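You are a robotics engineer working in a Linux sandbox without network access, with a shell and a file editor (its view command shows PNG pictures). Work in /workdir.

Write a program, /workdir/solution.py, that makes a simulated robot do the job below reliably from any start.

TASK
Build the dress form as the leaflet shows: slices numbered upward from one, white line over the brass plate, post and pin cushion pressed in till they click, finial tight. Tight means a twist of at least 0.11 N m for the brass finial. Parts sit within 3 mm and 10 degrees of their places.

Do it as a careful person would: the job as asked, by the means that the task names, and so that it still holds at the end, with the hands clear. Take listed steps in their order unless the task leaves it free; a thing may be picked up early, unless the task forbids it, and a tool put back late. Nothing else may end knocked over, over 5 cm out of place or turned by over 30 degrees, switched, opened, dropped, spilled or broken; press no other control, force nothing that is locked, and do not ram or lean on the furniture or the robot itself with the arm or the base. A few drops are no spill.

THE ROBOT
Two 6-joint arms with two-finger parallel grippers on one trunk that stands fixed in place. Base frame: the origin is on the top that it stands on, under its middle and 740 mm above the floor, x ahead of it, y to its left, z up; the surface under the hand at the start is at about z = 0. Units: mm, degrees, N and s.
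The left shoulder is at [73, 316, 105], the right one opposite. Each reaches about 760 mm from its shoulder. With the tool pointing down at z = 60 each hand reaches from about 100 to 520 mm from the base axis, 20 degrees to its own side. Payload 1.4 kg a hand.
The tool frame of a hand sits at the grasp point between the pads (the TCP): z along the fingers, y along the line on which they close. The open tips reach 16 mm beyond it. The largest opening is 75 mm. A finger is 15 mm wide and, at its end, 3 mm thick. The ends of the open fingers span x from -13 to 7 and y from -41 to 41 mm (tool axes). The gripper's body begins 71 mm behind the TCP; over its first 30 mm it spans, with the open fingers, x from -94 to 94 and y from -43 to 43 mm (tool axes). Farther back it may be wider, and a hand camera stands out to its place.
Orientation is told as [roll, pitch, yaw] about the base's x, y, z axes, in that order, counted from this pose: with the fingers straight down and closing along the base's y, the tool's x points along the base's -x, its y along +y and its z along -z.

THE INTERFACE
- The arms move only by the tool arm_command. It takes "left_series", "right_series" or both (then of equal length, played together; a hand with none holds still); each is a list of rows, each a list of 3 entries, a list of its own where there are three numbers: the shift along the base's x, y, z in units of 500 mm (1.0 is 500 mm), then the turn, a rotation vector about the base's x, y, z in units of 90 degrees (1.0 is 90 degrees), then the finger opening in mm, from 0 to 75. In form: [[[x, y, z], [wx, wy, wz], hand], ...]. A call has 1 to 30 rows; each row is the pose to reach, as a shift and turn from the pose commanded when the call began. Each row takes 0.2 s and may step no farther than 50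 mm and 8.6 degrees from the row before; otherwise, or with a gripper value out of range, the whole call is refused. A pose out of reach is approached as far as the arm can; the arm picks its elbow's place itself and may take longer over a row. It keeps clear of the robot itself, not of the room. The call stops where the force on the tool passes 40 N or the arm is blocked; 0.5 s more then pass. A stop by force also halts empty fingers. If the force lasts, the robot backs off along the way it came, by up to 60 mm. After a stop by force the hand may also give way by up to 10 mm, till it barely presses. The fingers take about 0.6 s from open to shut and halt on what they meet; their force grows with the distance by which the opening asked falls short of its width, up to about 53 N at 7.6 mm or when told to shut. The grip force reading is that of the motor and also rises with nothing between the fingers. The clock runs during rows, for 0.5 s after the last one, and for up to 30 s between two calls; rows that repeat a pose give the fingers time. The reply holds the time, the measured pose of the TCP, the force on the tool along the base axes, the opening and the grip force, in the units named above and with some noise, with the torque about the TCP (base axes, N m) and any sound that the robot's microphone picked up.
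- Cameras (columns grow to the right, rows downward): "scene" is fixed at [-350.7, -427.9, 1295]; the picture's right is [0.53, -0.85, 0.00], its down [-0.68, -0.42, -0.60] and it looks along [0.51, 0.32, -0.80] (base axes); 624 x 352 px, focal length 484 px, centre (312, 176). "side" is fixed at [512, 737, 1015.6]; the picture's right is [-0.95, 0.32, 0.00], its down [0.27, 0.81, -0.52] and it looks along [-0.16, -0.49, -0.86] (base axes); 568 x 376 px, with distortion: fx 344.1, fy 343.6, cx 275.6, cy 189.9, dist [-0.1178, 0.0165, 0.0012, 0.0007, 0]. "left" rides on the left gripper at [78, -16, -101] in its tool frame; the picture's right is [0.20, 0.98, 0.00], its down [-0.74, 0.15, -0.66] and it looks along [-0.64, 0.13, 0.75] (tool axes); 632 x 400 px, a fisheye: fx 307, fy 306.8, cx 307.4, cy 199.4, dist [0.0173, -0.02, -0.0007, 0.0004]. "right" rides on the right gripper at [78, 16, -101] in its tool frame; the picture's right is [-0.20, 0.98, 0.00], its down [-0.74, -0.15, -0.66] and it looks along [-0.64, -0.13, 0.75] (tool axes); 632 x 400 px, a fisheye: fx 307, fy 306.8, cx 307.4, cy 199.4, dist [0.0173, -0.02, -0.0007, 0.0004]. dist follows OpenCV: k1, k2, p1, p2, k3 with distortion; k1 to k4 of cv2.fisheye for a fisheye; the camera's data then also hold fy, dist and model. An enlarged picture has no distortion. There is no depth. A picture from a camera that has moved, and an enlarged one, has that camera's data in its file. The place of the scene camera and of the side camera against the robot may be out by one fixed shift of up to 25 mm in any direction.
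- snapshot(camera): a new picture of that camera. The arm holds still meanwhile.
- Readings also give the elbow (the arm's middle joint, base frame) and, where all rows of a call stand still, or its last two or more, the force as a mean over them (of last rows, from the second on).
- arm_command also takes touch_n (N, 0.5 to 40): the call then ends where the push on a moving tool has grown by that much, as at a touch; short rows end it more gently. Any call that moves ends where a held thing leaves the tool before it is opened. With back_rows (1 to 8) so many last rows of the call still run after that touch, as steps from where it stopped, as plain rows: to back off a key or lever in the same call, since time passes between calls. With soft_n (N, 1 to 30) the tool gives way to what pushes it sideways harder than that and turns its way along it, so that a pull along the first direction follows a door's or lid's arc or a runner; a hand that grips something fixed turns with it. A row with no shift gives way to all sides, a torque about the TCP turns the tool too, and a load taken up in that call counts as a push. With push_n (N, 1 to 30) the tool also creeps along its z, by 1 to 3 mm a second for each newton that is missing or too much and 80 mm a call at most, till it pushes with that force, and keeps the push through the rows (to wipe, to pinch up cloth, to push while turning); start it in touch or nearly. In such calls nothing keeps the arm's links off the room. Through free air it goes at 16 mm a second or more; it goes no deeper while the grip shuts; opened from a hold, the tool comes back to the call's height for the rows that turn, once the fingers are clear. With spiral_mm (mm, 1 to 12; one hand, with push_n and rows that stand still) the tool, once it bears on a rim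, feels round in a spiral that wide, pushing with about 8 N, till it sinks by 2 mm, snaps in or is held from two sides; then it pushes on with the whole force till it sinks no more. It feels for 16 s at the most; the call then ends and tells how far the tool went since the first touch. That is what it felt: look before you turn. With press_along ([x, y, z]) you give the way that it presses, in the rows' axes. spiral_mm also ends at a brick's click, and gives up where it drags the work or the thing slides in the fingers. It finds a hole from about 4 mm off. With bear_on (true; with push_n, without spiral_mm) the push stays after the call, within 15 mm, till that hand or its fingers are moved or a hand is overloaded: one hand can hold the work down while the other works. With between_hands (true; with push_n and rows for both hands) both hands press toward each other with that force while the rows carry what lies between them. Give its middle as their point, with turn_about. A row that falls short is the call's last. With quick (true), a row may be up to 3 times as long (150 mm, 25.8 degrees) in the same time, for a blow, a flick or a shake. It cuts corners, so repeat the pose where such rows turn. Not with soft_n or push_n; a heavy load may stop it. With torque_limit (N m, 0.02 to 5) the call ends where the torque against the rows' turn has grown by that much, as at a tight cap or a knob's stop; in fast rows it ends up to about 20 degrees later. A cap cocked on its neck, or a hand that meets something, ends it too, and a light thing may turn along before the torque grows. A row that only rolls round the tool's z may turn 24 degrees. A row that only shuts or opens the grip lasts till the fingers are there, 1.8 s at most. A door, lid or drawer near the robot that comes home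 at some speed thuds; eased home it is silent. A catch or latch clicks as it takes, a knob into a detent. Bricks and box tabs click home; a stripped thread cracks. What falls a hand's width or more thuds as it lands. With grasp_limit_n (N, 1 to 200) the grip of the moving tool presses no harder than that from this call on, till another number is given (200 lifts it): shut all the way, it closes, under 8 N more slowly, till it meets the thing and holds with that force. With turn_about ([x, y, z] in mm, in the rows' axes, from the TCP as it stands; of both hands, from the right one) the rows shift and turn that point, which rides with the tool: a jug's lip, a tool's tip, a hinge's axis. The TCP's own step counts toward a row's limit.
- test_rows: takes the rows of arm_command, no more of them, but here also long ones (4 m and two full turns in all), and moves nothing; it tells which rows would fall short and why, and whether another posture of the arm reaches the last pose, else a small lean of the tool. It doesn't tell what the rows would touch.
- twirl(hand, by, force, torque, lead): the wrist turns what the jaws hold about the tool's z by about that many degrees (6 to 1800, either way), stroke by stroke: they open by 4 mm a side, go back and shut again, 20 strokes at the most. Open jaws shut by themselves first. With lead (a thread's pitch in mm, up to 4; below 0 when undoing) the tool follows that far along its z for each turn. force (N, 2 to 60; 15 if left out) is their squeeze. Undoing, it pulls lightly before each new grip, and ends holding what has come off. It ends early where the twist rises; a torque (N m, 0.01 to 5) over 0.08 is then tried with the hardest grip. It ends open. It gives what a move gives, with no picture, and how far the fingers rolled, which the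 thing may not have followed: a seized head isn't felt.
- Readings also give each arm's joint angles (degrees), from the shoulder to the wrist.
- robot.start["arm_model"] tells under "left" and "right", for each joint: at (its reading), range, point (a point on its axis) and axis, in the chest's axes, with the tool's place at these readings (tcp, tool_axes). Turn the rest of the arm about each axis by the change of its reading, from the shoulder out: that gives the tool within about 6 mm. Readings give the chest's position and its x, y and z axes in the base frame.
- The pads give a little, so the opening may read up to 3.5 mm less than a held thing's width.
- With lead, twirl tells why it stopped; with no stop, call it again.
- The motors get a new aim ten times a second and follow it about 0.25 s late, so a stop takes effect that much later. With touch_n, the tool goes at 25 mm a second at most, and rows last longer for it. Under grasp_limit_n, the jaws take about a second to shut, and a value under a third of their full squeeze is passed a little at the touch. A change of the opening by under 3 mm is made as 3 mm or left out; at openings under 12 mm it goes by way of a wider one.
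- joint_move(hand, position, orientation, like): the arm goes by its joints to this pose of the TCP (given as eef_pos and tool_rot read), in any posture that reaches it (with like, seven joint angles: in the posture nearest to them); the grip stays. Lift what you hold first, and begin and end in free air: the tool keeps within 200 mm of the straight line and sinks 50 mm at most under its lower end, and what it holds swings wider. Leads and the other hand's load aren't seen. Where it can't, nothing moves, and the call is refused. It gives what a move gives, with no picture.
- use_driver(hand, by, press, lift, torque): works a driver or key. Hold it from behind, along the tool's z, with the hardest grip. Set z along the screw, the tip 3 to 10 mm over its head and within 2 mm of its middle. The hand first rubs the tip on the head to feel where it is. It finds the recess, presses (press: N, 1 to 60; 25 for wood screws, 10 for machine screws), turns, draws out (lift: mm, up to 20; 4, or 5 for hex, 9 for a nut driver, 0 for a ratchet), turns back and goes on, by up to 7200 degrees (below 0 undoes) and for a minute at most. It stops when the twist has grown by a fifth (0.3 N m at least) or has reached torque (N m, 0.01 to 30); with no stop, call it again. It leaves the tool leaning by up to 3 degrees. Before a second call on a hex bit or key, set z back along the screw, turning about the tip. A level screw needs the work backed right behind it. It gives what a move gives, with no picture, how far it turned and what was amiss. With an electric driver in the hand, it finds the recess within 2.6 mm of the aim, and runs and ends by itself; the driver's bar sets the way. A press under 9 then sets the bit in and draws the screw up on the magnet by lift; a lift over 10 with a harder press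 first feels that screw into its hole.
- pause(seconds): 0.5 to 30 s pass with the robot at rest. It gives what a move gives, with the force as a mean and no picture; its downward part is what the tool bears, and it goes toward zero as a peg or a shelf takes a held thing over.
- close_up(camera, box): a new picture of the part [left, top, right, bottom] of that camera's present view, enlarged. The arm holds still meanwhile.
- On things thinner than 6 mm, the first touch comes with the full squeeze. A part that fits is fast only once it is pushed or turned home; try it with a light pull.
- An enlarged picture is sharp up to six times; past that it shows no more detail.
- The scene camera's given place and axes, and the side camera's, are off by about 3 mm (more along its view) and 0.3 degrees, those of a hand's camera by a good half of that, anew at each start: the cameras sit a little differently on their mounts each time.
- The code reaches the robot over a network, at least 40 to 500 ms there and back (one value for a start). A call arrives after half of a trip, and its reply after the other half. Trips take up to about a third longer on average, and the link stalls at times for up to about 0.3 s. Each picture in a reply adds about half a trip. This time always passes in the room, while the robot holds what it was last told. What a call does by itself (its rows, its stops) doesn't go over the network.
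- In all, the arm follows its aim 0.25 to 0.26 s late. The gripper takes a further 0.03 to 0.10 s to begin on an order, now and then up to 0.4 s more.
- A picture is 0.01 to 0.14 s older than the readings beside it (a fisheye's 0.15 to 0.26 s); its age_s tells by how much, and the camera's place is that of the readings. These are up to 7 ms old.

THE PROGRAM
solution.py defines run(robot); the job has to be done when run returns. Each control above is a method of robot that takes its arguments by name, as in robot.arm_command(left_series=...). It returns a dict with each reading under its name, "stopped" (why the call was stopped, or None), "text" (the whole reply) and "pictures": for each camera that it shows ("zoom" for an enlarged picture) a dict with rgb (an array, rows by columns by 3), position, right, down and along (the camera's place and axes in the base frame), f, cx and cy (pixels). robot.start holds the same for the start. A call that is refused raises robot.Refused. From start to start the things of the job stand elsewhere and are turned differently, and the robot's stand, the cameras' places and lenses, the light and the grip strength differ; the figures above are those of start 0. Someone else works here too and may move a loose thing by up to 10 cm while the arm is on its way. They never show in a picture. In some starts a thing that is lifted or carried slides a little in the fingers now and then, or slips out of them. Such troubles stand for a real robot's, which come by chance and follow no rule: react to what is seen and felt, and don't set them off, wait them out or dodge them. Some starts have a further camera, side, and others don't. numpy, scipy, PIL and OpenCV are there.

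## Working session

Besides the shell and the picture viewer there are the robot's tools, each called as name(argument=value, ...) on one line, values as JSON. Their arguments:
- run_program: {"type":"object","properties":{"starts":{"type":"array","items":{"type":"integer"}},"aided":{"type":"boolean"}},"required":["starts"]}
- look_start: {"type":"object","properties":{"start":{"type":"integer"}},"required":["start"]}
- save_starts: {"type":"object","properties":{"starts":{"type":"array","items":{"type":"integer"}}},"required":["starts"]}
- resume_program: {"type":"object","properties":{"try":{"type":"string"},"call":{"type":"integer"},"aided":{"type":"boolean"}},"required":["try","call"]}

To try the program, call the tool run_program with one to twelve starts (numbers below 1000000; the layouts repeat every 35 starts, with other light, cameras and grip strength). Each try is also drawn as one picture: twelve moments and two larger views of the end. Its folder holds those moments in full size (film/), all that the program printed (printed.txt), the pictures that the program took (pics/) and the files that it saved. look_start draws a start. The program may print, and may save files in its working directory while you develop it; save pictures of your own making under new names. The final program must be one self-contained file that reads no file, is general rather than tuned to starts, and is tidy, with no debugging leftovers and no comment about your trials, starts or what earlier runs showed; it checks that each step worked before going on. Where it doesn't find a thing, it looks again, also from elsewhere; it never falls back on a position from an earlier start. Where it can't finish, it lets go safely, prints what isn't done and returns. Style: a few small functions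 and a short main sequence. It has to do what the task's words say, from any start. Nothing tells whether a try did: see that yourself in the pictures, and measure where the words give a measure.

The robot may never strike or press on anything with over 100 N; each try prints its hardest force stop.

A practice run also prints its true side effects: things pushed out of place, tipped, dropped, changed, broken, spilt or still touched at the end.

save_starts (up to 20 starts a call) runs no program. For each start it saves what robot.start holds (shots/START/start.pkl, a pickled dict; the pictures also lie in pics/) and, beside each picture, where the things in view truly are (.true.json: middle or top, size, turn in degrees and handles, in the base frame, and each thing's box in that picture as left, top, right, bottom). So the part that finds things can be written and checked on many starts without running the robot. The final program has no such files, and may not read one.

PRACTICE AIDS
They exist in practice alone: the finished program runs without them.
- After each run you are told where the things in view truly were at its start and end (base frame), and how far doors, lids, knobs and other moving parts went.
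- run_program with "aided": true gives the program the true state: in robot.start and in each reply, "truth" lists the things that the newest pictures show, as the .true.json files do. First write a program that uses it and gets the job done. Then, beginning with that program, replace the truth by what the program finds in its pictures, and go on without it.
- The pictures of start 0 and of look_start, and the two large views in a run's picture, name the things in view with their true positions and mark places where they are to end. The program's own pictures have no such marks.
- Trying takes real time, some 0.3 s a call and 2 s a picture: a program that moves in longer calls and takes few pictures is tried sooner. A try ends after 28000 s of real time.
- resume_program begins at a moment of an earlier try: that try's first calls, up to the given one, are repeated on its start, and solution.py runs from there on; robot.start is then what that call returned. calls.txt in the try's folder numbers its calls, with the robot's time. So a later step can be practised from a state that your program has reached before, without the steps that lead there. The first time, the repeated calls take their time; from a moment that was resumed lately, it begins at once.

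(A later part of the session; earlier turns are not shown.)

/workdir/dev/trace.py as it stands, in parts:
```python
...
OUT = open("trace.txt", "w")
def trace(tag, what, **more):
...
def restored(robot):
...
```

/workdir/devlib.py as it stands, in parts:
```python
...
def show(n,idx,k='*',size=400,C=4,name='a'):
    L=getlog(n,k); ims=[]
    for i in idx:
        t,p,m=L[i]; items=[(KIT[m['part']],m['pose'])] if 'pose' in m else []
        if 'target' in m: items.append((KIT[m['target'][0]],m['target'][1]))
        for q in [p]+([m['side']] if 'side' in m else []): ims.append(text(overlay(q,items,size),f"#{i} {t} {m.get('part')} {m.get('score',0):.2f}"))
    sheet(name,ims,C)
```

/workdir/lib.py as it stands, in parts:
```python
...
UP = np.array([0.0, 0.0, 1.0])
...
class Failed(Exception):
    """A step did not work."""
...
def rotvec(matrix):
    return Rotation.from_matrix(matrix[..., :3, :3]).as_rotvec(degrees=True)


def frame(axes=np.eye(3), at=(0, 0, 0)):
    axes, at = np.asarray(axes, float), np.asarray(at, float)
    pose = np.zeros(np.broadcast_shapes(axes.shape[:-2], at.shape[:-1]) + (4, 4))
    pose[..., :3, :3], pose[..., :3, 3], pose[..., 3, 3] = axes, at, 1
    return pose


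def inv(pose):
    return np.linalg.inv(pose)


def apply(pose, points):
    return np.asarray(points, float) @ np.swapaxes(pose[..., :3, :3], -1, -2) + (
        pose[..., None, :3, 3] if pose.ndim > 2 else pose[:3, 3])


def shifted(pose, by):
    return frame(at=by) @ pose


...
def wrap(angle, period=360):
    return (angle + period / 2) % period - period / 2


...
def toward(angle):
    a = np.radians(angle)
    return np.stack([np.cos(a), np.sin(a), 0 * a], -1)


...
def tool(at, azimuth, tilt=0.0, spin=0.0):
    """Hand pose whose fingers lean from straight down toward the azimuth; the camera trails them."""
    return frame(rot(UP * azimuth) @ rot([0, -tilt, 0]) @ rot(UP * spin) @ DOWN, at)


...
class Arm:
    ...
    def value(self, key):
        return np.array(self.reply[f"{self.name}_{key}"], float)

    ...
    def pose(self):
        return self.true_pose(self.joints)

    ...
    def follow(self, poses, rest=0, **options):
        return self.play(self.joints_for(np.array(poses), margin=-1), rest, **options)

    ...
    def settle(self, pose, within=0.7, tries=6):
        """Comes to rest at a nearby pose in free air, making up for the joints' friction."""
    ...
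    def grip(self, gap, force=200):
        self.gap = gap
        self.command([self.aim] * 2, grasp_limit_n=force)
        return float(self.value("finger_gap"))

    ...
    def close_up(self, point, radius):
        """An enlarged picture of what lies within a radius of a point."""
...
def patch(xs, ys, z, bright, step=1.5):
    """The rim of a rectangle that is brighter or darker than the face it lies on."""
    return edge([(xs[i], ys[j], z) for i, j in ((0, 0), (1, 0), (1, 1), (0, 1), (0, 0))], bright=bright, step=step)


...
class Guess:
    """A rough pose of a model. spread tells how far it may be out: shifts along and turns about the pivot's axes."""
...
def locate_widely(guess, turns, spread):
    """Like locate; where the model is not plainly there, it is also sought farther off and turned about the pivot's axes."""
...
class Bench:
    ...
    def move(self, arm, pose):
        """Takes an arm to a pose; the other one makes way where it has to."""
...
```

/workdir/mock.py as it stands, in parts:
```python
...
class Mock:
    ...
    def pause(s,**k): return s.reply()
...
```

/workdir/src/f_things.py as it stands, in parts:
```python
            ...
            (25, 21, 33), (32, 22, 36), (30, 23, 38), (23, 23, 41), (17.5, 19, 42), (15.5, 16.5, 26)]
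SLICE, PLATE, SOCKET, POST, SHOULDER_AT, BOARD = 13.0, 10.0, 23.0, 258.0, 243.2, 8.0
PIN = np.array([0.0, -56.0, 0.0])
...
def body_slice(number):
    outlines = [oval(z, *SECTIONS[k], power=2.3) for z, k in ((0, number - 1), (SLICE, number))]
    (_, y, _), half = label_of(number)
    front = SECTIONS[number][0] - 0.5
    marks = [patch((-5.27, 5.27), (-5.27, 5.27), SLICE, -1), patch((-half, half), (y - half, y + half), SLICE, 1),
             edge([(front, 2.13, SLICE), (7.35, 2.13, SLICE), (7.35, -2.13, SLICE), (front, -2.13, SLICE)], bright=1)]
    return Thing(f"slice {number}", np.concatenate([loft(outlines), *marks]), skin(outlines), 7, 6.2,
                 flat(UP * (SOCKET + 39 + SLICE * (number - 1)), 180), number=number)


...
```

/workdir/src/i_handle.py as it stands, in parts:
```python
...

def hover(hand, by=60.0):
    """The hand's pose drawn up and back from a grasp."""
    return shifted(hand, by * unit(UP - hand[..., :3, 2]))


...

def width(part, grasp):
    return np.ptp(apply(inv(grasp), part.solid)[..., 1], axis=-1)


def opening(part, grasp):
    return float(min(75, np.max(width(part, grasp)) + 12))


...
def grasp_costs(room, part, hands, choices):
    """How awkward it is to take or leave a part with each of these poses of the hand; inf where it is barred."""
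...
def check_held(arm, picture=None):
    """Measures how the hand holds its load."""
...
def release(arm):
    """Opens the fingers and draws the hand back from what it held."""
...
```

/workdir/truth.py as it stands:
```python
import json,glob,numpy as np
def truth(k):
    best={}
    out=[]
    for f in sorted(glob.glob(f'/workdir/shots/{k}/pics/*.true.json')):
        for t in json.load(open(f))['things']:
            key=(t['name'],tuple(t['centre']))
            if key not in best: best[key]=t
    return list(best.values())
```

```bash
cd /workdir && cat dev/trace.py dev/w0.py dev/e2.py dev/e3.py build.py mock.py devlib.py
```

```text
LOG = []
OUT = open("trace.txt", "w")


def trace(tag, what, **more):
    import pickle
    np.set_printoptions(suppress=True, precision=1, linewidth=250)
    if isinstance(what, Picture):
        strip = lambda p: {**p.__dict__, "_free": None, "_smoothed": {}, "mask": np.packbits(p.free)}
        if "side" in more:
            more["side"] = strip(more["side"])
        with open("log.pkl", "ab") as f:
            pickle.dump((tag, strip(what), more), f)
        line = f"#{len(LOG)} {tag} {more.get('part')} score {more.get('score', 0):.2f}"
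        LOG.append(tag)
        if "pose" in more:
            line += f" at {more['pose'][:3, 3]} lean {lean(more['pose']):.0f}"
        if "was" in more:
            line += f" moved {(more['pose'] - more['was'])[:3, 3]} {rotvec(more['pose'] @ inv(more['was']))}"
        if "target" in more:
            line += f" | {more['target'][0]} {more['target'][1][:3, 3]} {more['target'][2]:.2f}"
    elif isinstance(what, Arm):
        line = f"{tag} {what.name} t={what.reply.get('t')} {what.pose[:3, 3]} F{what.value('wrist_force')} gap {what.value('finger_gap')} " + " ".join(
            f"{k}={np.round(v, 1) if not isinstance(v, str) else v}" for k, v in more.items())
    else:
        line = f"{tag} {what} {more}"
    print(line, file=OUT, flush=True)




class Counted:
    def __init__(self, robot, first=0):
        self._robot, self.calls, self.last = robot, first, robot.start
        self.start, self.Refused = robot.start, robot.Refused

    def __getattr__(self, name):
        def call(**k):
            reply = getattr(self._robot, name)(**k)
            self.calls += 1
            self.last = reply if "left_eef_pos" in reply else self.last
            heard = [l for l in reply.get("text", "").splitlines() if l.startswith("heard")]
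            if heard or reply.get("stopped"):
                print(f"!! call {self.calls} t={reply.get('t')} {heard} {reply.get('stopped')}", file=OUT, flush=True)
            return reply
        return call


def plain(o):
    if isinstance(o, Picture):
        return ("Picture", {**o.__dict__, "_free": None, "_smoothed": {}})
    if isinstance(o, Ground):
        return ("Ground", o.heights.astype(np.float16))
    return ("raw", o)


def unplain(o):
    if o[0] == "Picture":
        p = Picture.__new__(Picture)
        p.__dict__.update(o[1])
        return p
    return Ground(o[1]) if o[0] == "Ground" else o[1]


def checkpoint(bench, name):
    import pickle, time
    robot = bench.arms[0].robot
    robot.pause(seconds=0.5)
    state = dict(calls=robot.calls, t=robot.last.get("t"), key=list(robot.last["left_eef_pos"]) + list(robot.last["right_eef_pos"]), name=name,
                 arms=[{k: plain(v) for k, v in a.__dict__.items() if k not in ("robot", "reply", "load")} for a in bench.arms],
                 loads=[a.load and a.load.name for a in bench.arms],
                 bench={k: plain(v) for k, v in bench.__dict__.items() if isinstance(v, (Ground, float, int, np.ndarray))},
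                 parts=[{k: v for k, v in p.__dict__.items() if k not in ("shape", "solid", "seat", "waist", "depth", "discs")} for p in bench.parts + [bench.base]])
    pickle.dump(state, open(f"ckpt_{robot.calls}.pkl", "wb"))
    print(f"== checkpoint call {robot.calls} t={state['t']} cpu={time.process_time():.0f} before {name}", file=OUT, flush=True)


def restored(robot):
    import pickle, glob
    now = robot.start
    for f in sorted(glob.glob("/workdir/runs/*/ckpt_*.pkl"), reverse=True):
        state = pickle.load(open(f, "rb"))
        if abs(state["t"] - now["t"]) < 1.5 and np.abs(np.subtract(state["key"], list(now["left_eef_pos"]) + list(now["right_eef_pos"]))).max() < 1:
            break
    else:
        return None
    robot = Counted(robot, state["calls"])
    robot.start = pickle.load(open("/workdir/shots/0/start.pkl", "rb"))
    bench = Bench(robot)
    for arm, d, load in zip(bench.arms, state["arms"], state["loads"]):
        arm.__dict__.update({k: unplain(v) for k, v in d.items()})
        arm.reply, arm.load = now, next((p for p in bench.parts if p.name == load), None)
    bench.__dict__.update({k: unplain(v) for k, v in state["bench"].items()})
    for p, d in zip(bench.parts + [bench.base], state["parts"]):
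        p.__dict__.update(d)
    print("restored", f, state["name"], file=OUT, flush=True)
    return bench
def resumed(robot, k=0):
    import pickle, glob
    start, _ = pickle.load(open(sorted(glob.glob(f"/workdir/runs/*_start{k}/survey.pkl"))[0], "rb"))
    now, robot.start = robot.start, start
    bench = Bench(robot)
    for arm, e in zip(bench.arms, pickle.load(open(f"/workdir/data/cal{k}.pkl", "rb"))[0]):
        arm.errors, arm.reply = e, now
        arm.aim = arm.reading
    B = flat((331.5, 130.5, 10), -1.5)
    bench.base.pose = B
    for ys in ((110, 400), (-400, -110)):
        bench.floor = bench.floor.with_solid(apply(B, box((-112, 186), ys, (-10, -2)).reshape(-1, 3)))
    X, Y, _ = np.moveaxis(apply(inv(B), np.dstack([Ground.PLACES, np.zeros(Ground.SHAPE)])), -1, 0)
    bench.fixed = Ground(np.clip(1.7 * (X - 192), 0, 300) * (abs(Y) < 212) + 900 * (X > 385) + 900 * (Y < -800) + 45 * (abs(Y) > 510))
    P = {5: (445, 570, 0, -64), 8: (382, 480, 8, 179), 4: (378, 384, 8, -1), 2: (340, 260, 8, -10), 10: (150, 184, 0, -176), 12: (460, 108, 0, 21),
         7: (138, 60, 0, 13), 3: (368, -30, 8, -1), 9: (365, -126, 8, -1), 1: (245, -78, 8, 53), 11: (258, -217, 8, 179), 6: (505, -152, 8, 160)}
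    other = {"pin cushion": flat((252.5, 385, 8)), "collar": flat((585, 378, 0)), "stem": flat((596, -310, 0)), "neck": frame(rot([23, 0, 0]), (317, -276, 7.6)),
             "neck ring": flat((468, 330, 8)), "finial": flat((462, -218, 8)), "post": frame(rot([0, 0, -1.5]) @ rot([90, 0, 0]), (509, 508, 24))}
    for part in bench.parts:
        part.pose = other[part.name] if not part.number else flat(P[part.number][:3], P[part.number][3] - 90)
    return bench


def run(robot):
    bench = restored(robot) or resumed(Counted(robot, 65))
    if not bench.cushion.mounted:
        turn_base(bench)
    for part in bench.parts[:18]:
        if not part.mounted:
            checkpoint(bench, part.name)
            mount_cushion(bench) if part is bench.cushion else mount_post(bench) if part is bench.post else mount_on_post(bench, part)
    checkpoint(bench, "end")
def trial(bench, arm, part, tilt, force, deeper, goal=None):
    choices = grasps(part)
    leaning = np.degrees(np.arctan2(-choices[:, 2, 0], -choices[:, 2, 2]))
    room = bench.room(arm, part, alone=True)
    cost = grasp_costs(room, part, part.pose @ choices, choices) + preference(part, choices, tilt) + np.abs(leaning - tilt) / 3
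    if goal is not None:
        cost = cost + grasp_costs(room, part, goal @ choices, choices)
    if not np.isfinite(cost.min()):
        return print('TRIAL none', file=OUT, flush=True)
    grasp = choices[cost.argmin()]
    arm.grip(opening(part, grasp))
    bench.move(arm, hover(part.pose @ grasp))
    arm.settle(hover(part.pose @ grasp), within=2, tries=2)
    picture = arm.close_up(part.middle, part.radius + 22)
    fit = locate_widely(Guess(part, part.pose, [picture], (5, 5, 1.5, 2, 2, 5)), [(0, 0, a) for a in range(-30, 31, 10)], (12, 12, 1.5, 2, 2, 5))
    part.pose = pose = fit.pose
    hand = pose @ grasp
    arm.settle(hover(hand, 20), within=1, tries=2)
    arm.line(hand, step=6, rest=1)
    arm.settle(hand, within=1, tries=2)
    if deeper:
        arm.line(shifted(arm.goal, -UP * deeper), rest=1)
    z0, f0 = arm.pose[2, 3], arm.value("wrist_force")[2]
    gap = arm.grip(0, force)
    line = f"{part.name} tilt {leaning[cost.argmin()]:.0f} force {force} deeper {deeper} look {fit.score:.2f}: dz {z0 - hand[2, 3]:.1f} F0 {f0:.1f} | rise {arm.pose[2, 3] - z0:.1f} F {arm.value('wrist_force')[2]:.1f} gap {gap} motor {arm.value('gripper_force')}"
    arm.load, arm.held = part, inv(arm.pose) @ pose
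    was = arm.held
    arm.line(hover(hand), rest=1)
    try:
        for wait in (0.5, 15):
            arm.reply = arm.robot.pause(seconds=wait)
            check_held(arm)
            d = inv(was) @ arm.held
            line += f" | gap {arm.value('finger_gap')} turn {rotvec(d)} shift {apply(d, UP * 6) - UP * 6}"
        pose = flat([*pose[:2, 3], pose[2, 3]], heading(pose[:3, 0])) if goal is None else goal
        hand = pose @ inv(was)
        bench.move(arm, hover(hand))
        arm.line(hover(hand, 15))
        arm.line(hand, step=4, rest=1)
        release(arm)
        part.pose = pose
    except Failed as failure:
        line += f" LOST {failure}"
        arm.load = None
        arm.grip(70)
    print("TRIAL", line, file=OUT, flush=True)


def friction(bench, arm):
    post = bench.post
    radial = heading(post.pose[:3, 3] - arm.foot)
    choices = np.array([pinch(UP * 225, azimuth, tilt, 9) for azimuth in range(0, 360, 90) for tilt in (30, 35, 40)])
    hands = post.pose @ choices
    cost = strain(arm, hands) + np.abs(wrap(heading(-hands[:, :3, 0]) - radial)) / 30
    hand = hands[cost.argmin()]
    arm.grip(40)
    before = shifted(hand, -45 * toward(heading(-hand[:3, 0])))
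    bench.move(arm, before)
    for force in (5, 10, 20):
        arm.line(hand, step=6, rest=1)
        arm.settle(hand, tries=3)
        arm.grip(0, force)
        arm.aim, origin, z0, line = arm.reading, arm.joints, arm.pose[2, 3], f"friction grip {force} motor {arm.value('gripper_force')} gap {arm.value('finger_gap')}:"
        for f in np.arange(1, 14) * force / 5:
            if f > 36:
                break
            arm.press(origin, f)
            line += f" {f:.0f}/{arm.value('wrist_force')[2]:.1f}/{z0 - arm.pose[2, 3]:.1f}"
            if z0 - arm.pose[2, 3] > 7:
                break
        arm.press(origin, 0)
        print("TRIAL", line, file=OUT, flush=True)
        arm.grip(40)
        arm.aim = arm.reading
    arm.line(before)


def run(robot):
    bench = restored(robot)
    left, right = bench.arms
    s10, s11, s12 = bench.parts[13:16]
    np.set_printoptions(suppress=True, precision=1, linewidth=250)
    friction(bench, left)
    for tilt, force, deeper in ((0, 30, 2), (-15, 30, 2), (30, 30, 2), (40, 30, 2), (40, 200, 2), (0, 200, 6), (15, 200, 0)):
        trial(bench, right, s11, tilt, force, deeper)
import sys, glob
src=''.join(open(f).read() for f in sorted(glob.glob('/workdir/src/*.py')))
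open('/workdir/lib.py','w').write(src)
tail=''.join(open(f).read() for f in sys.argv[1:])
open('/workdir/solution.py','w').write(src+('\n\n'+tail if tail else ''))
print(len(src.splitlines()),'lines')
import pickle, copy, glob, numpy as np, lib
from lib import *
class Mock:
    """kinematic stand-in: tracks perfectly, blank pictures"""
    class Refused(Exception): pass
    def __init__(s,start,joints=None):
        s.start=start; s.r={k:v for k,v in start.items() if k!='pictures'}; s.calls=0; s.rows=0
        s.arms={n:Arm(s,n) for n in ('left','right')}; s.cam={n:start['pictures'][n] for n in s.arms}; s.pose={n:a.reading for n,a in s.arms.items()}
        s.width=None
    def put(s,n,T,gap):
        a=s.arms[n]; q=solve_joints(T,a.foot); s.pose[n]=T
        s.r[n+'_eef_pos']=T[:3,3].tolist(); s.r[n+'_tool_rot']=Rotation.from_matrix(T[:3,:3]@DOWN).as_euler('xyz',degrees=True).tolist()
        s.r[n+'_joint angles']=[-a.side*q[0],q[1],0,q[2],q[3],90+a.side*q[4],a.side*q[5]]; s.r[n+'_finger_gap']=gap
    def reply(s): return {**s.r,'stopped':None,'text':'','pictures':{}}
    def arm_command(s,**k):
        s.calls+=1
        for n in s.arms:
            rows=k.get(n+'_series')
            if rows is None: continue
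            assert 1<=len(rows)<=30; s.rows+=len(rows)
            T0=s.pose[n]; prev=T0
            for d,w,g in rows:
                T=frame(rot(np.array(w)*90)@T0[:3,:3],T0[:3,3]+np.array(d)*500)
                a,b=apart(T,prev); assert a<=50 and b<=8.6,(a,b); assert 0<=g<=75; prev=T
            s.put(n,T,g or (s.width(n) if s.width else 0))
        return s.reply()
    def pause(s,**k): return s.reply()
    def picture(s,n):
        a=s.arms[n]; C=s.pose[n]@a.given_mount
        return {**s.cam[n],'rgb':np.zeros_like(s.cam[n]['rgb']),'position':C[:3,3],'right':C[:3,0],'down':C[:3,1],'along':C[:3,2]}
    def snapshot(s,camera): return {'pictures':{camera:s.picture(camera)}}
    def close_up(s,camera,box): return {'pictures':{'zoom':s.picture(camera)}}
def fake(g,robot):
    g['fit_together']=lambda guesses,starts,play,reach:([x.pose for x in guesses],[np.full(50,.9)]*len(guesses))
    g['likely_poses']=lambda guess,step:[(1,guess,guess.pose)]
    take=g['take']; W={}
    def take2(bench,arm,part,grasp):
        W[arm.name]=float(g['width'](part,grasp)); take(bench,arm,part,grasp)
    g['take']=take2; robot.width=lambda n:W.get(n,0)
    ph=g['press_home']; g['press_home']=lambda arm:(True)
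if __name__=='__main__':
    import os
    os.makedirs('/tmp/mock',exist_ok=True); os.chdir('/tmp/mock')
    if os.path.exists('log.pkl'): os.remove('log.pkl')
    r=Mock(pickle.load(open('/workdir/shots/0/start.pkl','rb')))
    g={'__name__':'lib'}; exec(compile(open('/workdir/solution.py').read(),'solution.py','exec'),g); fake(g,r)
    g['restored']=lambda robot:None; g['checkpoint']=lambda *a:None
    g['run'](r); print('calls',r.calls)
import pickle, glob, os, numpy as np, cv2
import lib
from lib import *
from truth import truth
class R: pass
def mk(d):
    p=Picture.__new__(Picture); p.__dict__.update(d); p._smoothed={}; return p
def load(k, redo=False):
    cache=f'/workdir/data/cal{k}.pkl'
    f=sorted(glob.glob(f'/workdir/runs/*_start{k}/survey.pkl'))[0]
    start,ds=pickle.load(open(f,'rb'))
    r=R(); r.start=start
    arms=[Arm(r,'left'),Arm(r,'right')]
    if os.path.exists(cache) and not redo:
        errs,ds,points=pickle.load(open(cache,'rb'))
        for a,e in zip(arms,errs): a.errors=e
        pics=[mk(d) for d in ds]
    else:
        pics=[mk(d) for d in ds]
        points=calibrate(arms,pics)
        for p in pics: p._free=None
        pickle.dump(([a.errors for a in arms],[p.__dict__ for p in pics],points),open(cache,'wb'))
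    return arms,pics,points
def save(name,rgb):
    cv2.imwrite(f'/workdir/v/{name}.png',np.ascontiguousarray(np.clip(rgb,0,255).astype(np.uint8)[...,::-1]))
def mosaic(pics,xs,ys,z):
    P=np.stack([*np.meshgrid(xs,ys,indexing='ij'),np.full((len(xs),len(ys)),float(z))],-1)
    best=np.zeros(P.shape[:2]); img=np.zeros(P.shape,np.float32)
    for p in pics:
        px=p.project(P); d=P-p.eye
        res=p.focal[0]/norm(d)*np.abs(unit(d)[...,2])*p.shows(px)
        m=res>best; img[m]=p.colours(px)[m]; best=np.maximum(best,res)
    return img

class M:
    def __init__(s,shape,discs=()): s.shape,s.discs=shape,discs
def draw(model,pose,pic,size=None,crop=None):
    im=pic.rgb.copy(); k=1
    pts=in_sight(model.shape,apply(inv(pose),pic.eye),model.discs)[0]
    px=pic.project(apply(pose,pts))
    if crop:
        c=pic.project(apply(pose,model.shape[:,:3].mean(0))); h=max(12,crop*pic.focal[0]/norm(pose[:3,3]-pic.eye)); k=size/(2*h)
        A=np.array([[k,0,size/2-k*c[0]],[0,k,size/2-k*c[1]]]); im=cv2.warpAffine(im,A,(size,size),flags=cv2.INTER_CUBIC); px=px@A[:,:2].T+A[:,2]
    elif size:
        k=size/im.shape[1]; im=cv2.resize(im,None,fx=k,fy=k,interpolation=cv2.INTER_AREA); px=(px+.5)*k-.5
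    for u,v in px: cv2.circle(im,(int(u*16),int(v*16)),16,(0,255,255),-1,cv2.LINE_AA,4)
    return im
def sheet(name,ims,C):
    ims=list(ims)
    while len(ims)%C: ims.append(0*ims[0])
    save(name,np.vstack([np.hstack(ims[i:i+C]) for i in range(0,len(ims),C)]))
def text(im,s,row=0):
    cv2.putText(im,s,(3,13+14*row),0,.45,(255,255,0),1,cv2.LINE_AA); return im
np.set_printoptions(suppress=True,linewidth=220,precision=2)
def getlog(n,k='*'):
    f=open(glob.glob(f'/workdir/runs/{n:03d}_start{k}/log.pkl')[0],'rb'); out=[]
    def pic(d):
        p=mk(d)
        if 'mask' in d: p._free=np.unpackbits(d['mask'])[:p.rgb.shape[0]*p.rgb.shape[1]].reshape(p.rgb.shape[:2])>0
        return p
    while True:
        try: t,d,m=pickle.load(f)
        except EOFError: return out
        if 'side' in m: m['side']=pic(m['side'])
        out.append((t,pic(d),m))
KIT={p.name:p for p in kit()+[base_plate()]}
def overlay(pic,items,size=400):
    im=pic.rgb.copy(); im[~pic.free]=(im[~pic.free]*.6+[30,0,0]).astype(np.uint8)
    k=size/im.shape[1]; im=cv2.resize(im,(size,int(im.shape[0]*k)),interpolation=cv2.INTER_AREA)
    for (model,pose),c in zip(items,[(0,255,255),(255,255,0),(255,0,255)]*20):
        px=(pic.project(apply(pose,in_sight(model.shape,apply(inv(pose),pic.eye),model.discs)[0]))+.5)*k-.5
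        for u,v in px: cv2.circle(im,(int(u*16),int(v*16)),12,c,-1,cv2.LINE_AA,4)
    out=np.zeros((size,size,3),np.uint8); out[:len(im)]=im[:size]
    return out
def show(n,idx,k='*',size=400,C=4,name='a'):
    L=getlog(n,k); ims=[]
    for i in idx:
        t,p,m=L[i]; items=[(KIT[m['part']],m['pose'])] if 'pose' in m else []
        if 'target' in m: items.append((KIT[m['target'][0]],m['target'][1]))
        for q in [p]+([m['side']] if 'side' in m else []): ims.append(text(overlay(q,items,size),f"#{i} {t} {m.get('part')} {m.get('score',0):.2f}"))
    sheet(name,ims,C)
```

```bash
cd /workdir && python3 - <<'EOF'
import re
p='src/i_handle.py'; s=open(p).read()
s=s.replace('''def hover(hand, by=60.0):''','''def hole_pinch(part, azimuth, tilt, side):
    """The hand's pose that has one fingertip's corner in a slice's hole and the other one outside its wall."""
    outward = toward(azimuth + 90 * side)
    bottom, top = (np.max(outline @ outward) for outline in np.split(part.solid, 2))
    ahead, down, _ = HOLE * toward(2 * tilt)
    corner = outward * (HOLE + top + (bottom - top) * down / SLICE) / 2 - ahead * toward(azimuth) + UP * (SLICE - down)
    return tool(corner, azimuth, tilt) @ frame(at=(-7, 0, -16))


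def hover(hand, by=60.0):''')
s=s.replace('''def width(part, grasp):
    return np.ptp(apply(inv(grasp), part.solid)[..., 1], axis=-1)


def opening(part, grasp):
    return float(min(75, np.max(width(part, grasp)) + 12))
''','''def by_hole(part, grasp):
    return (np.abs(apply(inv(grasp), UP[None] * SLICE)[..., 0, 1]) > 8.5) & bool(part.number)


def width(part, grasp):
    beside = np.abs(apply(inv(grasp), UP[None] * SLICE)[..., 0, 1])
    return np.where(by_hole(part, grasp), 2 * (beside - HOLE), np.ptp(apply(inv(grasp), part.solid)[..., 1], axis=-1))


def opening(part, grasp):
    return float(min(75, np.max(width(part, grasp) + np.where(by_hole(part, grasp), 7, 12))))
''')
open(p,'w').write(s)
p='src/f_things.py'; s=open(p).read()
s=s.replace("SLICE, PLATE, SOCKET, POST, SHOULDER_AT, BOARD = 13.0, 10.0, 23.0, 258.0, 243.2, 8.0","SLICE, HOLE, PLATE, SOCKET, POST, SHOULDER_AT, BOARD = 13.0, 5.27, 10.0, 23.0, 258.0, 243.2, 8.0")
s=s.replace("patch((-5.27, 5.27), (-5.27, 5.27), SLICE, -1)","patch((-HOLE, HOLE), (-HOLE, HOLE), SLICE, -1)")
open(p,'w').write(s)
EOF
cat > dev/e4.py <<'EOF'
def trial(bench, arm, part, walls, tilt, force, deeper, shake=False):
    choices = np.array([hole_pinch(part, azimuth, t, side) for azimuth in range(0, 360, 90) for side in (1, -1) for t in (tilt, tilt - 5, tilt - 10)
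                        if wrap(azimuth + 90 * side) % 360 in walls])
    leaning = np.degrees(np.arctan2(-choices[:, 2, 0], -choices[:, 2, 2]))
    room = bench.room(arm, part, alone=True)
    cost = grasp_costs(room, part, part.pose @ choices, choices) + np.abs(leaning - tilt) / 3
    if not np.isfinite(cost.min()):
        return print('TRIAL none', part.name, walls, file=OUT, flush=True)
    grasp = choices[cost.argmin()]
    arm.grip(opening(part, grasp))
    bench.move(arm, hover(part.pose @ grasp))
    arm.settle(hover(part.pose @ grasp), within=2, tries=2)
    picture = arm.close_up(part.middle, part.radius + 22)
    fit = locate_widely(Guess(part, part.pose, [picture], (5, 5, 1.5, 2, 2, 5)), [(0, 0, a) for a in range(-30, 31, 10)], (12, 12, 1.5, 2, 2, 5))
    trace("look", picture, part=part.name, pose=fit.pose, score=fit.score, was=part.pose)
    part.pose = pose = fit.pose
    hand = pose @ grasp
    arm.settle(hover(hand, 12), within=0.7, tries=4)
    arm.line(shifted(hand, -UP * deeper), step=4, rest=1)
    off, f0, z0 = (arm.pose - hand)[:3, 3], arm.value("wrist_force")[2], arm.pose[2, 3]
    trace("in", arm.close_up(part.middle, 40), part=part.name, pose=pose)
    gap = arm.grip(0, force)
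    line = f"{part.name} walls {walls} tilt {leaning[cost.argmin()]:.0f} force {force} deeper {deeper} look {fit.score:.2f}: off {off} F0 {f0:.1f} | rise {arm.pose[2, 3] - z0:.1f} F {arm.value('wrist_force')[2]:.1f} gap {gap} of {width(part, grasp):.1f} motor {arm.value('gripper_force')}"
    arm.load, arm.held = part, inv(arm.pose) @ pose
    arm.held[1, 3] = inv(grasp)[1, 3]
    was = arm.held
    arm.line(hover(hand), rest=1)
    try:
        for wait in (0.5, 20):
            arm.reply = arm.robot.pause(seconds=wait)
            check_held(arm)
            d = inv(was) @ arm.held
            line += f" | gap {arm.value('finger_gap')} turn {rotvec(d)} shift {apply(d, UP * 6) - UP * 6}"
            if wait < 1:
                arm.follow([shifted(hover(hand), v) for v in [(0, 0, 30), (0, 30, 40), (0, -10, 40), (0, 20, 10), (0, 0, 0)]], rest=1)
        if arm.value('finger_gap') < 5:
            raise Failed("empty")
        arm.line(hover(hand, 15))
        arm.line(hand, step=4, rest=1)
        release(arm)
        part.pose = pose
    except Failed as failure:
        line += f" LOST {failure}"
        arm.load = None
        arm.grip(70)
    print("TRIAL", line, file=OUT, flush=True)


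def run(robot):
    bench = restored(robot)
    left, right = bench.arms
    s10, s11, s12 = bench.parts[13:16]
    np.set_printoptions(suppress=True, precision=1, linewidth=250)
    for walls, tilt, force, deeper in (((90, 270), 40, 30, 2), ((180,), 40, 30, 2), ((180,), 40, 200, 2), ((180,), 40, 10, 2)):
        trial(bench, right, s11, walls, tilt, force, deeper)
    for walls, tilt, force, deeper in (((180,), 40, 30, 2), ((90, 270), 40, 30, 2)):
        trial(bench, left, s10, walls, tilt, force, deeper)
EOF
python3 build.py dev/trace.py dev/w0.py dev/e4.py; grep -n "checkpoint\|fetch\|restage" runs/016_start0/trace.txt | tail -12
```

```text
1576 lines
62:restage right t=700.0 [246.2   5.9 263.9] F[-0.7 -0.2  0.1] gap 75.0 part=slice 6 to=[264. -20.   8.] cost=2.8
70:fetch left t=892.6 [165.6 360.8 173.9] F[ 1.1 -0.9  0.8] gap 57.1 part=slice 6 cost=[0.5 0.2] tilt=40.0
95:== checkpoint call 780 t=984.6 cpu=32 before slice 7
96:restage left t=983.2 [314.3 153.  231.7] F[-0.7  1.  -2. ] gap 53.0 part=slice 7 to=[168.  12.   0.] cost=2.7
104:fetch left t=1026.7 [174.3  16.6  70.7] F[-1.8 -0.7 -0.8] gap 75.0 part=slice 7 cost=[0.5 0.2] tilt=40.0
123:== checkpoint call 846 t=1081.6 cpu=43 before slice 8
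124:restage left t=1080.2 [315.8 148.9 233.8] F[-0.6 -1.2 -0.3] gap 57.9 part=slice 8 to=[360. 460.   8.] cost=3.2
132:fetch left t=1122.8 [361.6 453.3  82.3] F[-0.3  0.7 -0.5] gap 65.6 part=slice 8 cost=[0.5 0.2] tilt=40.0
153:== checkpoint call 919 t=1177.6 cpu=54 before slice 9
154:fetch left t=1176.2 [315.5 149.5 231.5] F[-0.6 -0.1 -0.9] gap 65.9 part=slice 9 cost=[0.5 0.2] tilt=40.0
176:== checkpoint call 966 t=1238.2 cpu=60 before slice 10
177:restage left t=1236.8 [314.1 151.3 245.2] F[-0.8  0.5 -0.3] gap 67.0 part=slice 10 to=[152. -20.   0.] cost=4.0
```

resume_program(try="016_start0", call=966)

```text
start 0: the program ran to its end; ended at 1503 s after 116 calls; force stops 0; side effects: none; picture: runs/020_start0/film.png
truly, at the start (base frame, mm): brass collar middle [584.0, 397.0, 5.0], turned -152.0 degrees; turned stem middle [600.0, -292.0, 15.0], turned 14.0 degrees; blue body slice middle [243.0, -68.0, 15.0], turned 54.0 degrees; pink body slice middle [332.0, 273.0, 15.0], turned -9.0 degrees; yellow body slice middle [367.0, -18.0, 15.0], turned 0.0 degrees; green body slice middle [367.0, 396.0, 15.0], turned 0.0 degrees; blue body slice middle [433.0, 593.0, 7.0], turned -63.0 degrees; pink body slice middle [508.0, -137.0, 15.0], turned 161.0 degrees; yellow body slice middle [136.0, 63.0, 7.0], turned 14.0 degrees; green body slice middle [367.0, 495.0, 15.0], turned 180.0 degrees; blue body slice middle [367.0, -120.0, 15.0], turned 0.0 degrees; pink body slice middle [142.0, 191.0, 7.0], turned -175.0 degrees; yellow body slice middle [262.0, -210.0, 15.0], turned 180.0 degrees; green body slice middle [463.0, 122.0, 7.0], turned 22.0 degrees; linen neck middle [324.0, -270.0, 14.0], turned 30.0 degrees; neck ring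 middle [457.0, 344.0, 12.0], turned -170.0 degrees
truly, at the end (base frame, mm): blue body slice middle [329.0, 147.0, 77.0], turned -41.0 degrees; pink body slice middle [329.0, 147.0, 90.0], turned -41.0 degrees; yellow body slice middle [329.0, 147.0, 103.0], turned -41.0 degrees; green body slice middle [329.0, 146.0, 116.0], turned -42.0 degrees; blue body slice middle [328.0, 145.0, 129.0], turned -41.0 degrees; pink body slice middle [327.0, 144.0, 142.0], turned -41.0 degrees; yellow body slice middle [327.0, 144.0, 155.0], turned -41.0 degrees; green body slice middle [325.0, 141.0, 168.0], turned -41.0 degrees; blue body slice middle [325.0, 142.0, 181.0], turned -42.0 degrees; pink body slice middle [140.0, 193.0, 7.0], turned -175.0 degrees; yellow body slice middle [260.0, -208.0, 15.0], turned 175.0 degrees; green body slice middle [463.0, 122.0, 7.0], turned 22.0 degrees; linen neck middle [324.0, -270.0, 14.0], turned 30.0 degrees; neck ring middle [457.0, 344.0, 12.0], turned -170.0 degrees; square post middle [328.0, 145.0, 137.0], turned -41.0 degrees; brass finial middle [467.0, -205.0, 23.0], turned -90.0 degrees
```

```bash
cd /workdir && cat runs/020_start0/trace.txt | cut -c1-330 && python3 -c "
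from devlib import *
show(20,range(0,12),size=380)"
```

```text
restored /workdir/runs/017_start0/ckpt_967.pkl slice 10
#0 look slice 11 score 0.81 at [ 256.  -218.2    9.2] lean 1 moved [-2.  -1.2  1.2] [ 0.   1.1 -0.8]
#1 in slice 11 score 0.00 at [ 256.  -218.2    9.2] lean 1
#2 held slice 11 score 0.82 at [ 257.5 -238.2   63.4] lean 3 moved [-0.3  0.1  0.2] [ 0.1  0.8 -0.4]
#3 held slice 11 score 0.86 at [ 255.3 -239.6   67.1] lean 2 moved [-0.1 -0.  -0.1] [-0.  -0.  -0.2]
TRIAL slice 11 walls (90, 270) tilt 40 force 30 deeper 2 look 0.81: off [ 2.4 -0.7  1.1] F0 0.5 | rise -0.7 F 1.1 gap 35.4 of 36.3 motor 26.2 | gap 35.4 turn [ 0.8 -0.1 -0.4] shift [0.  0.2 0.2] | gap 35.4 turn [ 0.8 -0.1 -0.6] shift [0.  0.3 0.2]
#4 look slice 11 score 0.82 at [ 258.8 -218.3   10.5] lean 1 moved [ 2.8 -0.2  1.3] [-0.4 -0.5 -3.4]
#5 in slice 11 score 0.00 at [ 258.8 -218.3   10.5] lean 1
#6 held slice 11 score 0.89 at [ 236.7 -216.6   64.7] lean 4 moved [0.5 0.9 0.2] [ 4.7 -0.6 -0.1]
#7 held slice 11 score 0.87 at [ 237.  -215.4   68.9] lean 4 moved [0.  0.2 0.1] [ 0.5 -0.3  0.1]
TRIAL slice 11 walls (180,) tilt 40 force 30 deeper 2 look 0.82: off [ 0.6  0.1 -0.9] F0 0.8 | rise -0.4 F 4.1 gap 13.6 of 15.3 motor 27.3 | gap 13.1 turn [-0.2 -4.7 -0. ] shift [ 0.4 -0.4  0.2] | gap 13.1 turn [-0.4 -5.2  0.1] shift [ 0.5 -0.4  0.3]
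#8 look slice 11 score 0.78 at [ 257.4 -217.2   10.8] lean 1 moved [-1.4  1.1  0.2] [-0.  -0.1 -0.4]
#9 in slice 11 score 0.00 at [ 257.4 -217.2   10.8] lean 1
#10 held slice 11 score 0.84 at [ 235.4 -213.9   65. ] lean 4 moved [0.5 1.  0.8] [ 5.3 -0.5 -0.5]
#11 held slice 11 score 0.86 at [ 236.7 -213.9   68.2] lean 5 moved [ 0.1  0.2 -0.1] [ 0.5 -0.3  0.1]
TRIAL slice 11 walls (180,) tilt 40 force 200 deeper 2 look 0.78: off [ 1.1  0.5 -1.9] F0 2.0 | rise 0.7 F 5.2 gap 13.1 of 15.3 motor 53.5 | gap 12.8 turn [-0.  -5.3 -0.4] shift [ 0.5 -0.4  0.8] | gap 12.6 turn [-0.2 -5.9 -0.3] shift [ 0.6 -0.5  0.7]
#12 look slice 11 score 0.80 at [ 257.  -215.6   10.8] lean 1 moved [-0.4  1.6 -0. ] [ 0.   0.1 -0.5]
#13 in slice 11 score 0.00 at [ 257.  -215.6   10.8] lean 1
#14 held slice 11 score 0.77 at [ 234.1 -214.3   62.3] lean 1 moved [ 0.5  0.1 -0.6] [ 0.9 -0.6 -0.6]
#15 held slice 11 score 0.84 at [ 235.  -212.1   67.2] lean 1 moved [0.3 0.3 0.3] [ 1.7 -0.3 -0.2]
TRIAL slice 11 walls (180,) tilt 40 force 10 deeper 2 look 0.80: off [ 1.1  1.3 -1.8] F0 0.1 | rise -0.0 F 2.0 gap 14.1 of 15.3 motor 13.5 | gap 13.8 turn [-0.5 -1.  -0.6] shift [ 0.  -0.4 -0.6] | gap 13.8 turn [-0.6 -2.7 -0.8] shift [ 0.2 -0.6 -0.4]
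#16 look slice 10 score 0.87 at [147.8 183.7   1.7] lean 1 moved [-2.2 -0.3  1.7] [ 0.1  0.5 -1.1]
#17 in slice 10 score 0.00 at [147.8 183.7   1.7] lean 1
#18 held slice 10 score 0.89 at [128.6 182.7  56.3] lean 1 moved [ 0.3  0.2 -0.9] [-0.4  0.4  0.5]
#19 held slice 10 score 0.88 at [129.4 182.   85.9] lean 1 moved [0.3 0.2 0.1] [0.  0.  0.2]
TRIAL slice 10 walls (180,) tilt 40 force 30 deeper 2 look 0.87: off [-0.3 -1.8  0.4] F0 -0.2 | rise -0.1 F 0.2 gap 16.5 of 17.7 motor 25.8 | gap 16.5 turn [0.4 0.4 0.5] shift [ 0.2 -0.4 -0.9] | gap 16.5 turn [0.5 0.4 0.7] shift [ 0.4 -0.7 -0.8]
#20 look slice 10 score 0.88 at [144.9 183.3   1.1] lean 1 moved [-2.9 -0.4 -0.6] [-0.6  0.9  0.8]
#21 in slice 10 score 0.00 at [144.9 183.3   1.1] lean 1
#22 held slice 10 score 0.92 at [144.4 205.1  55.1] lean 2 moved [-0.4 -1.8 -0. ] [ 0.1 -0.4  0.1]
#23 held slice 10 score 0.90 at [144.4 205.2  83.9] lean 1 moved [ 0.3 -0.2  0. ] [ 0.  -0.  -0.1]
TRIAL slice 10 walls (90, 270) tilt 40 force 30 deeper 2 look 0.88: off [ 1.1 -1.6 -0.6] F0 0.3 | rise 0.5 F 0.5 gap 34.2 of 34.5 motor 25.8 | gap 34.2 turn [-0.4 -0.   0.1] shift [-1.7  0.6 -0. ] | gap 34.2 turn [-0.4 -0.   0. ] shift [-2.   0.3  0.1]
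```

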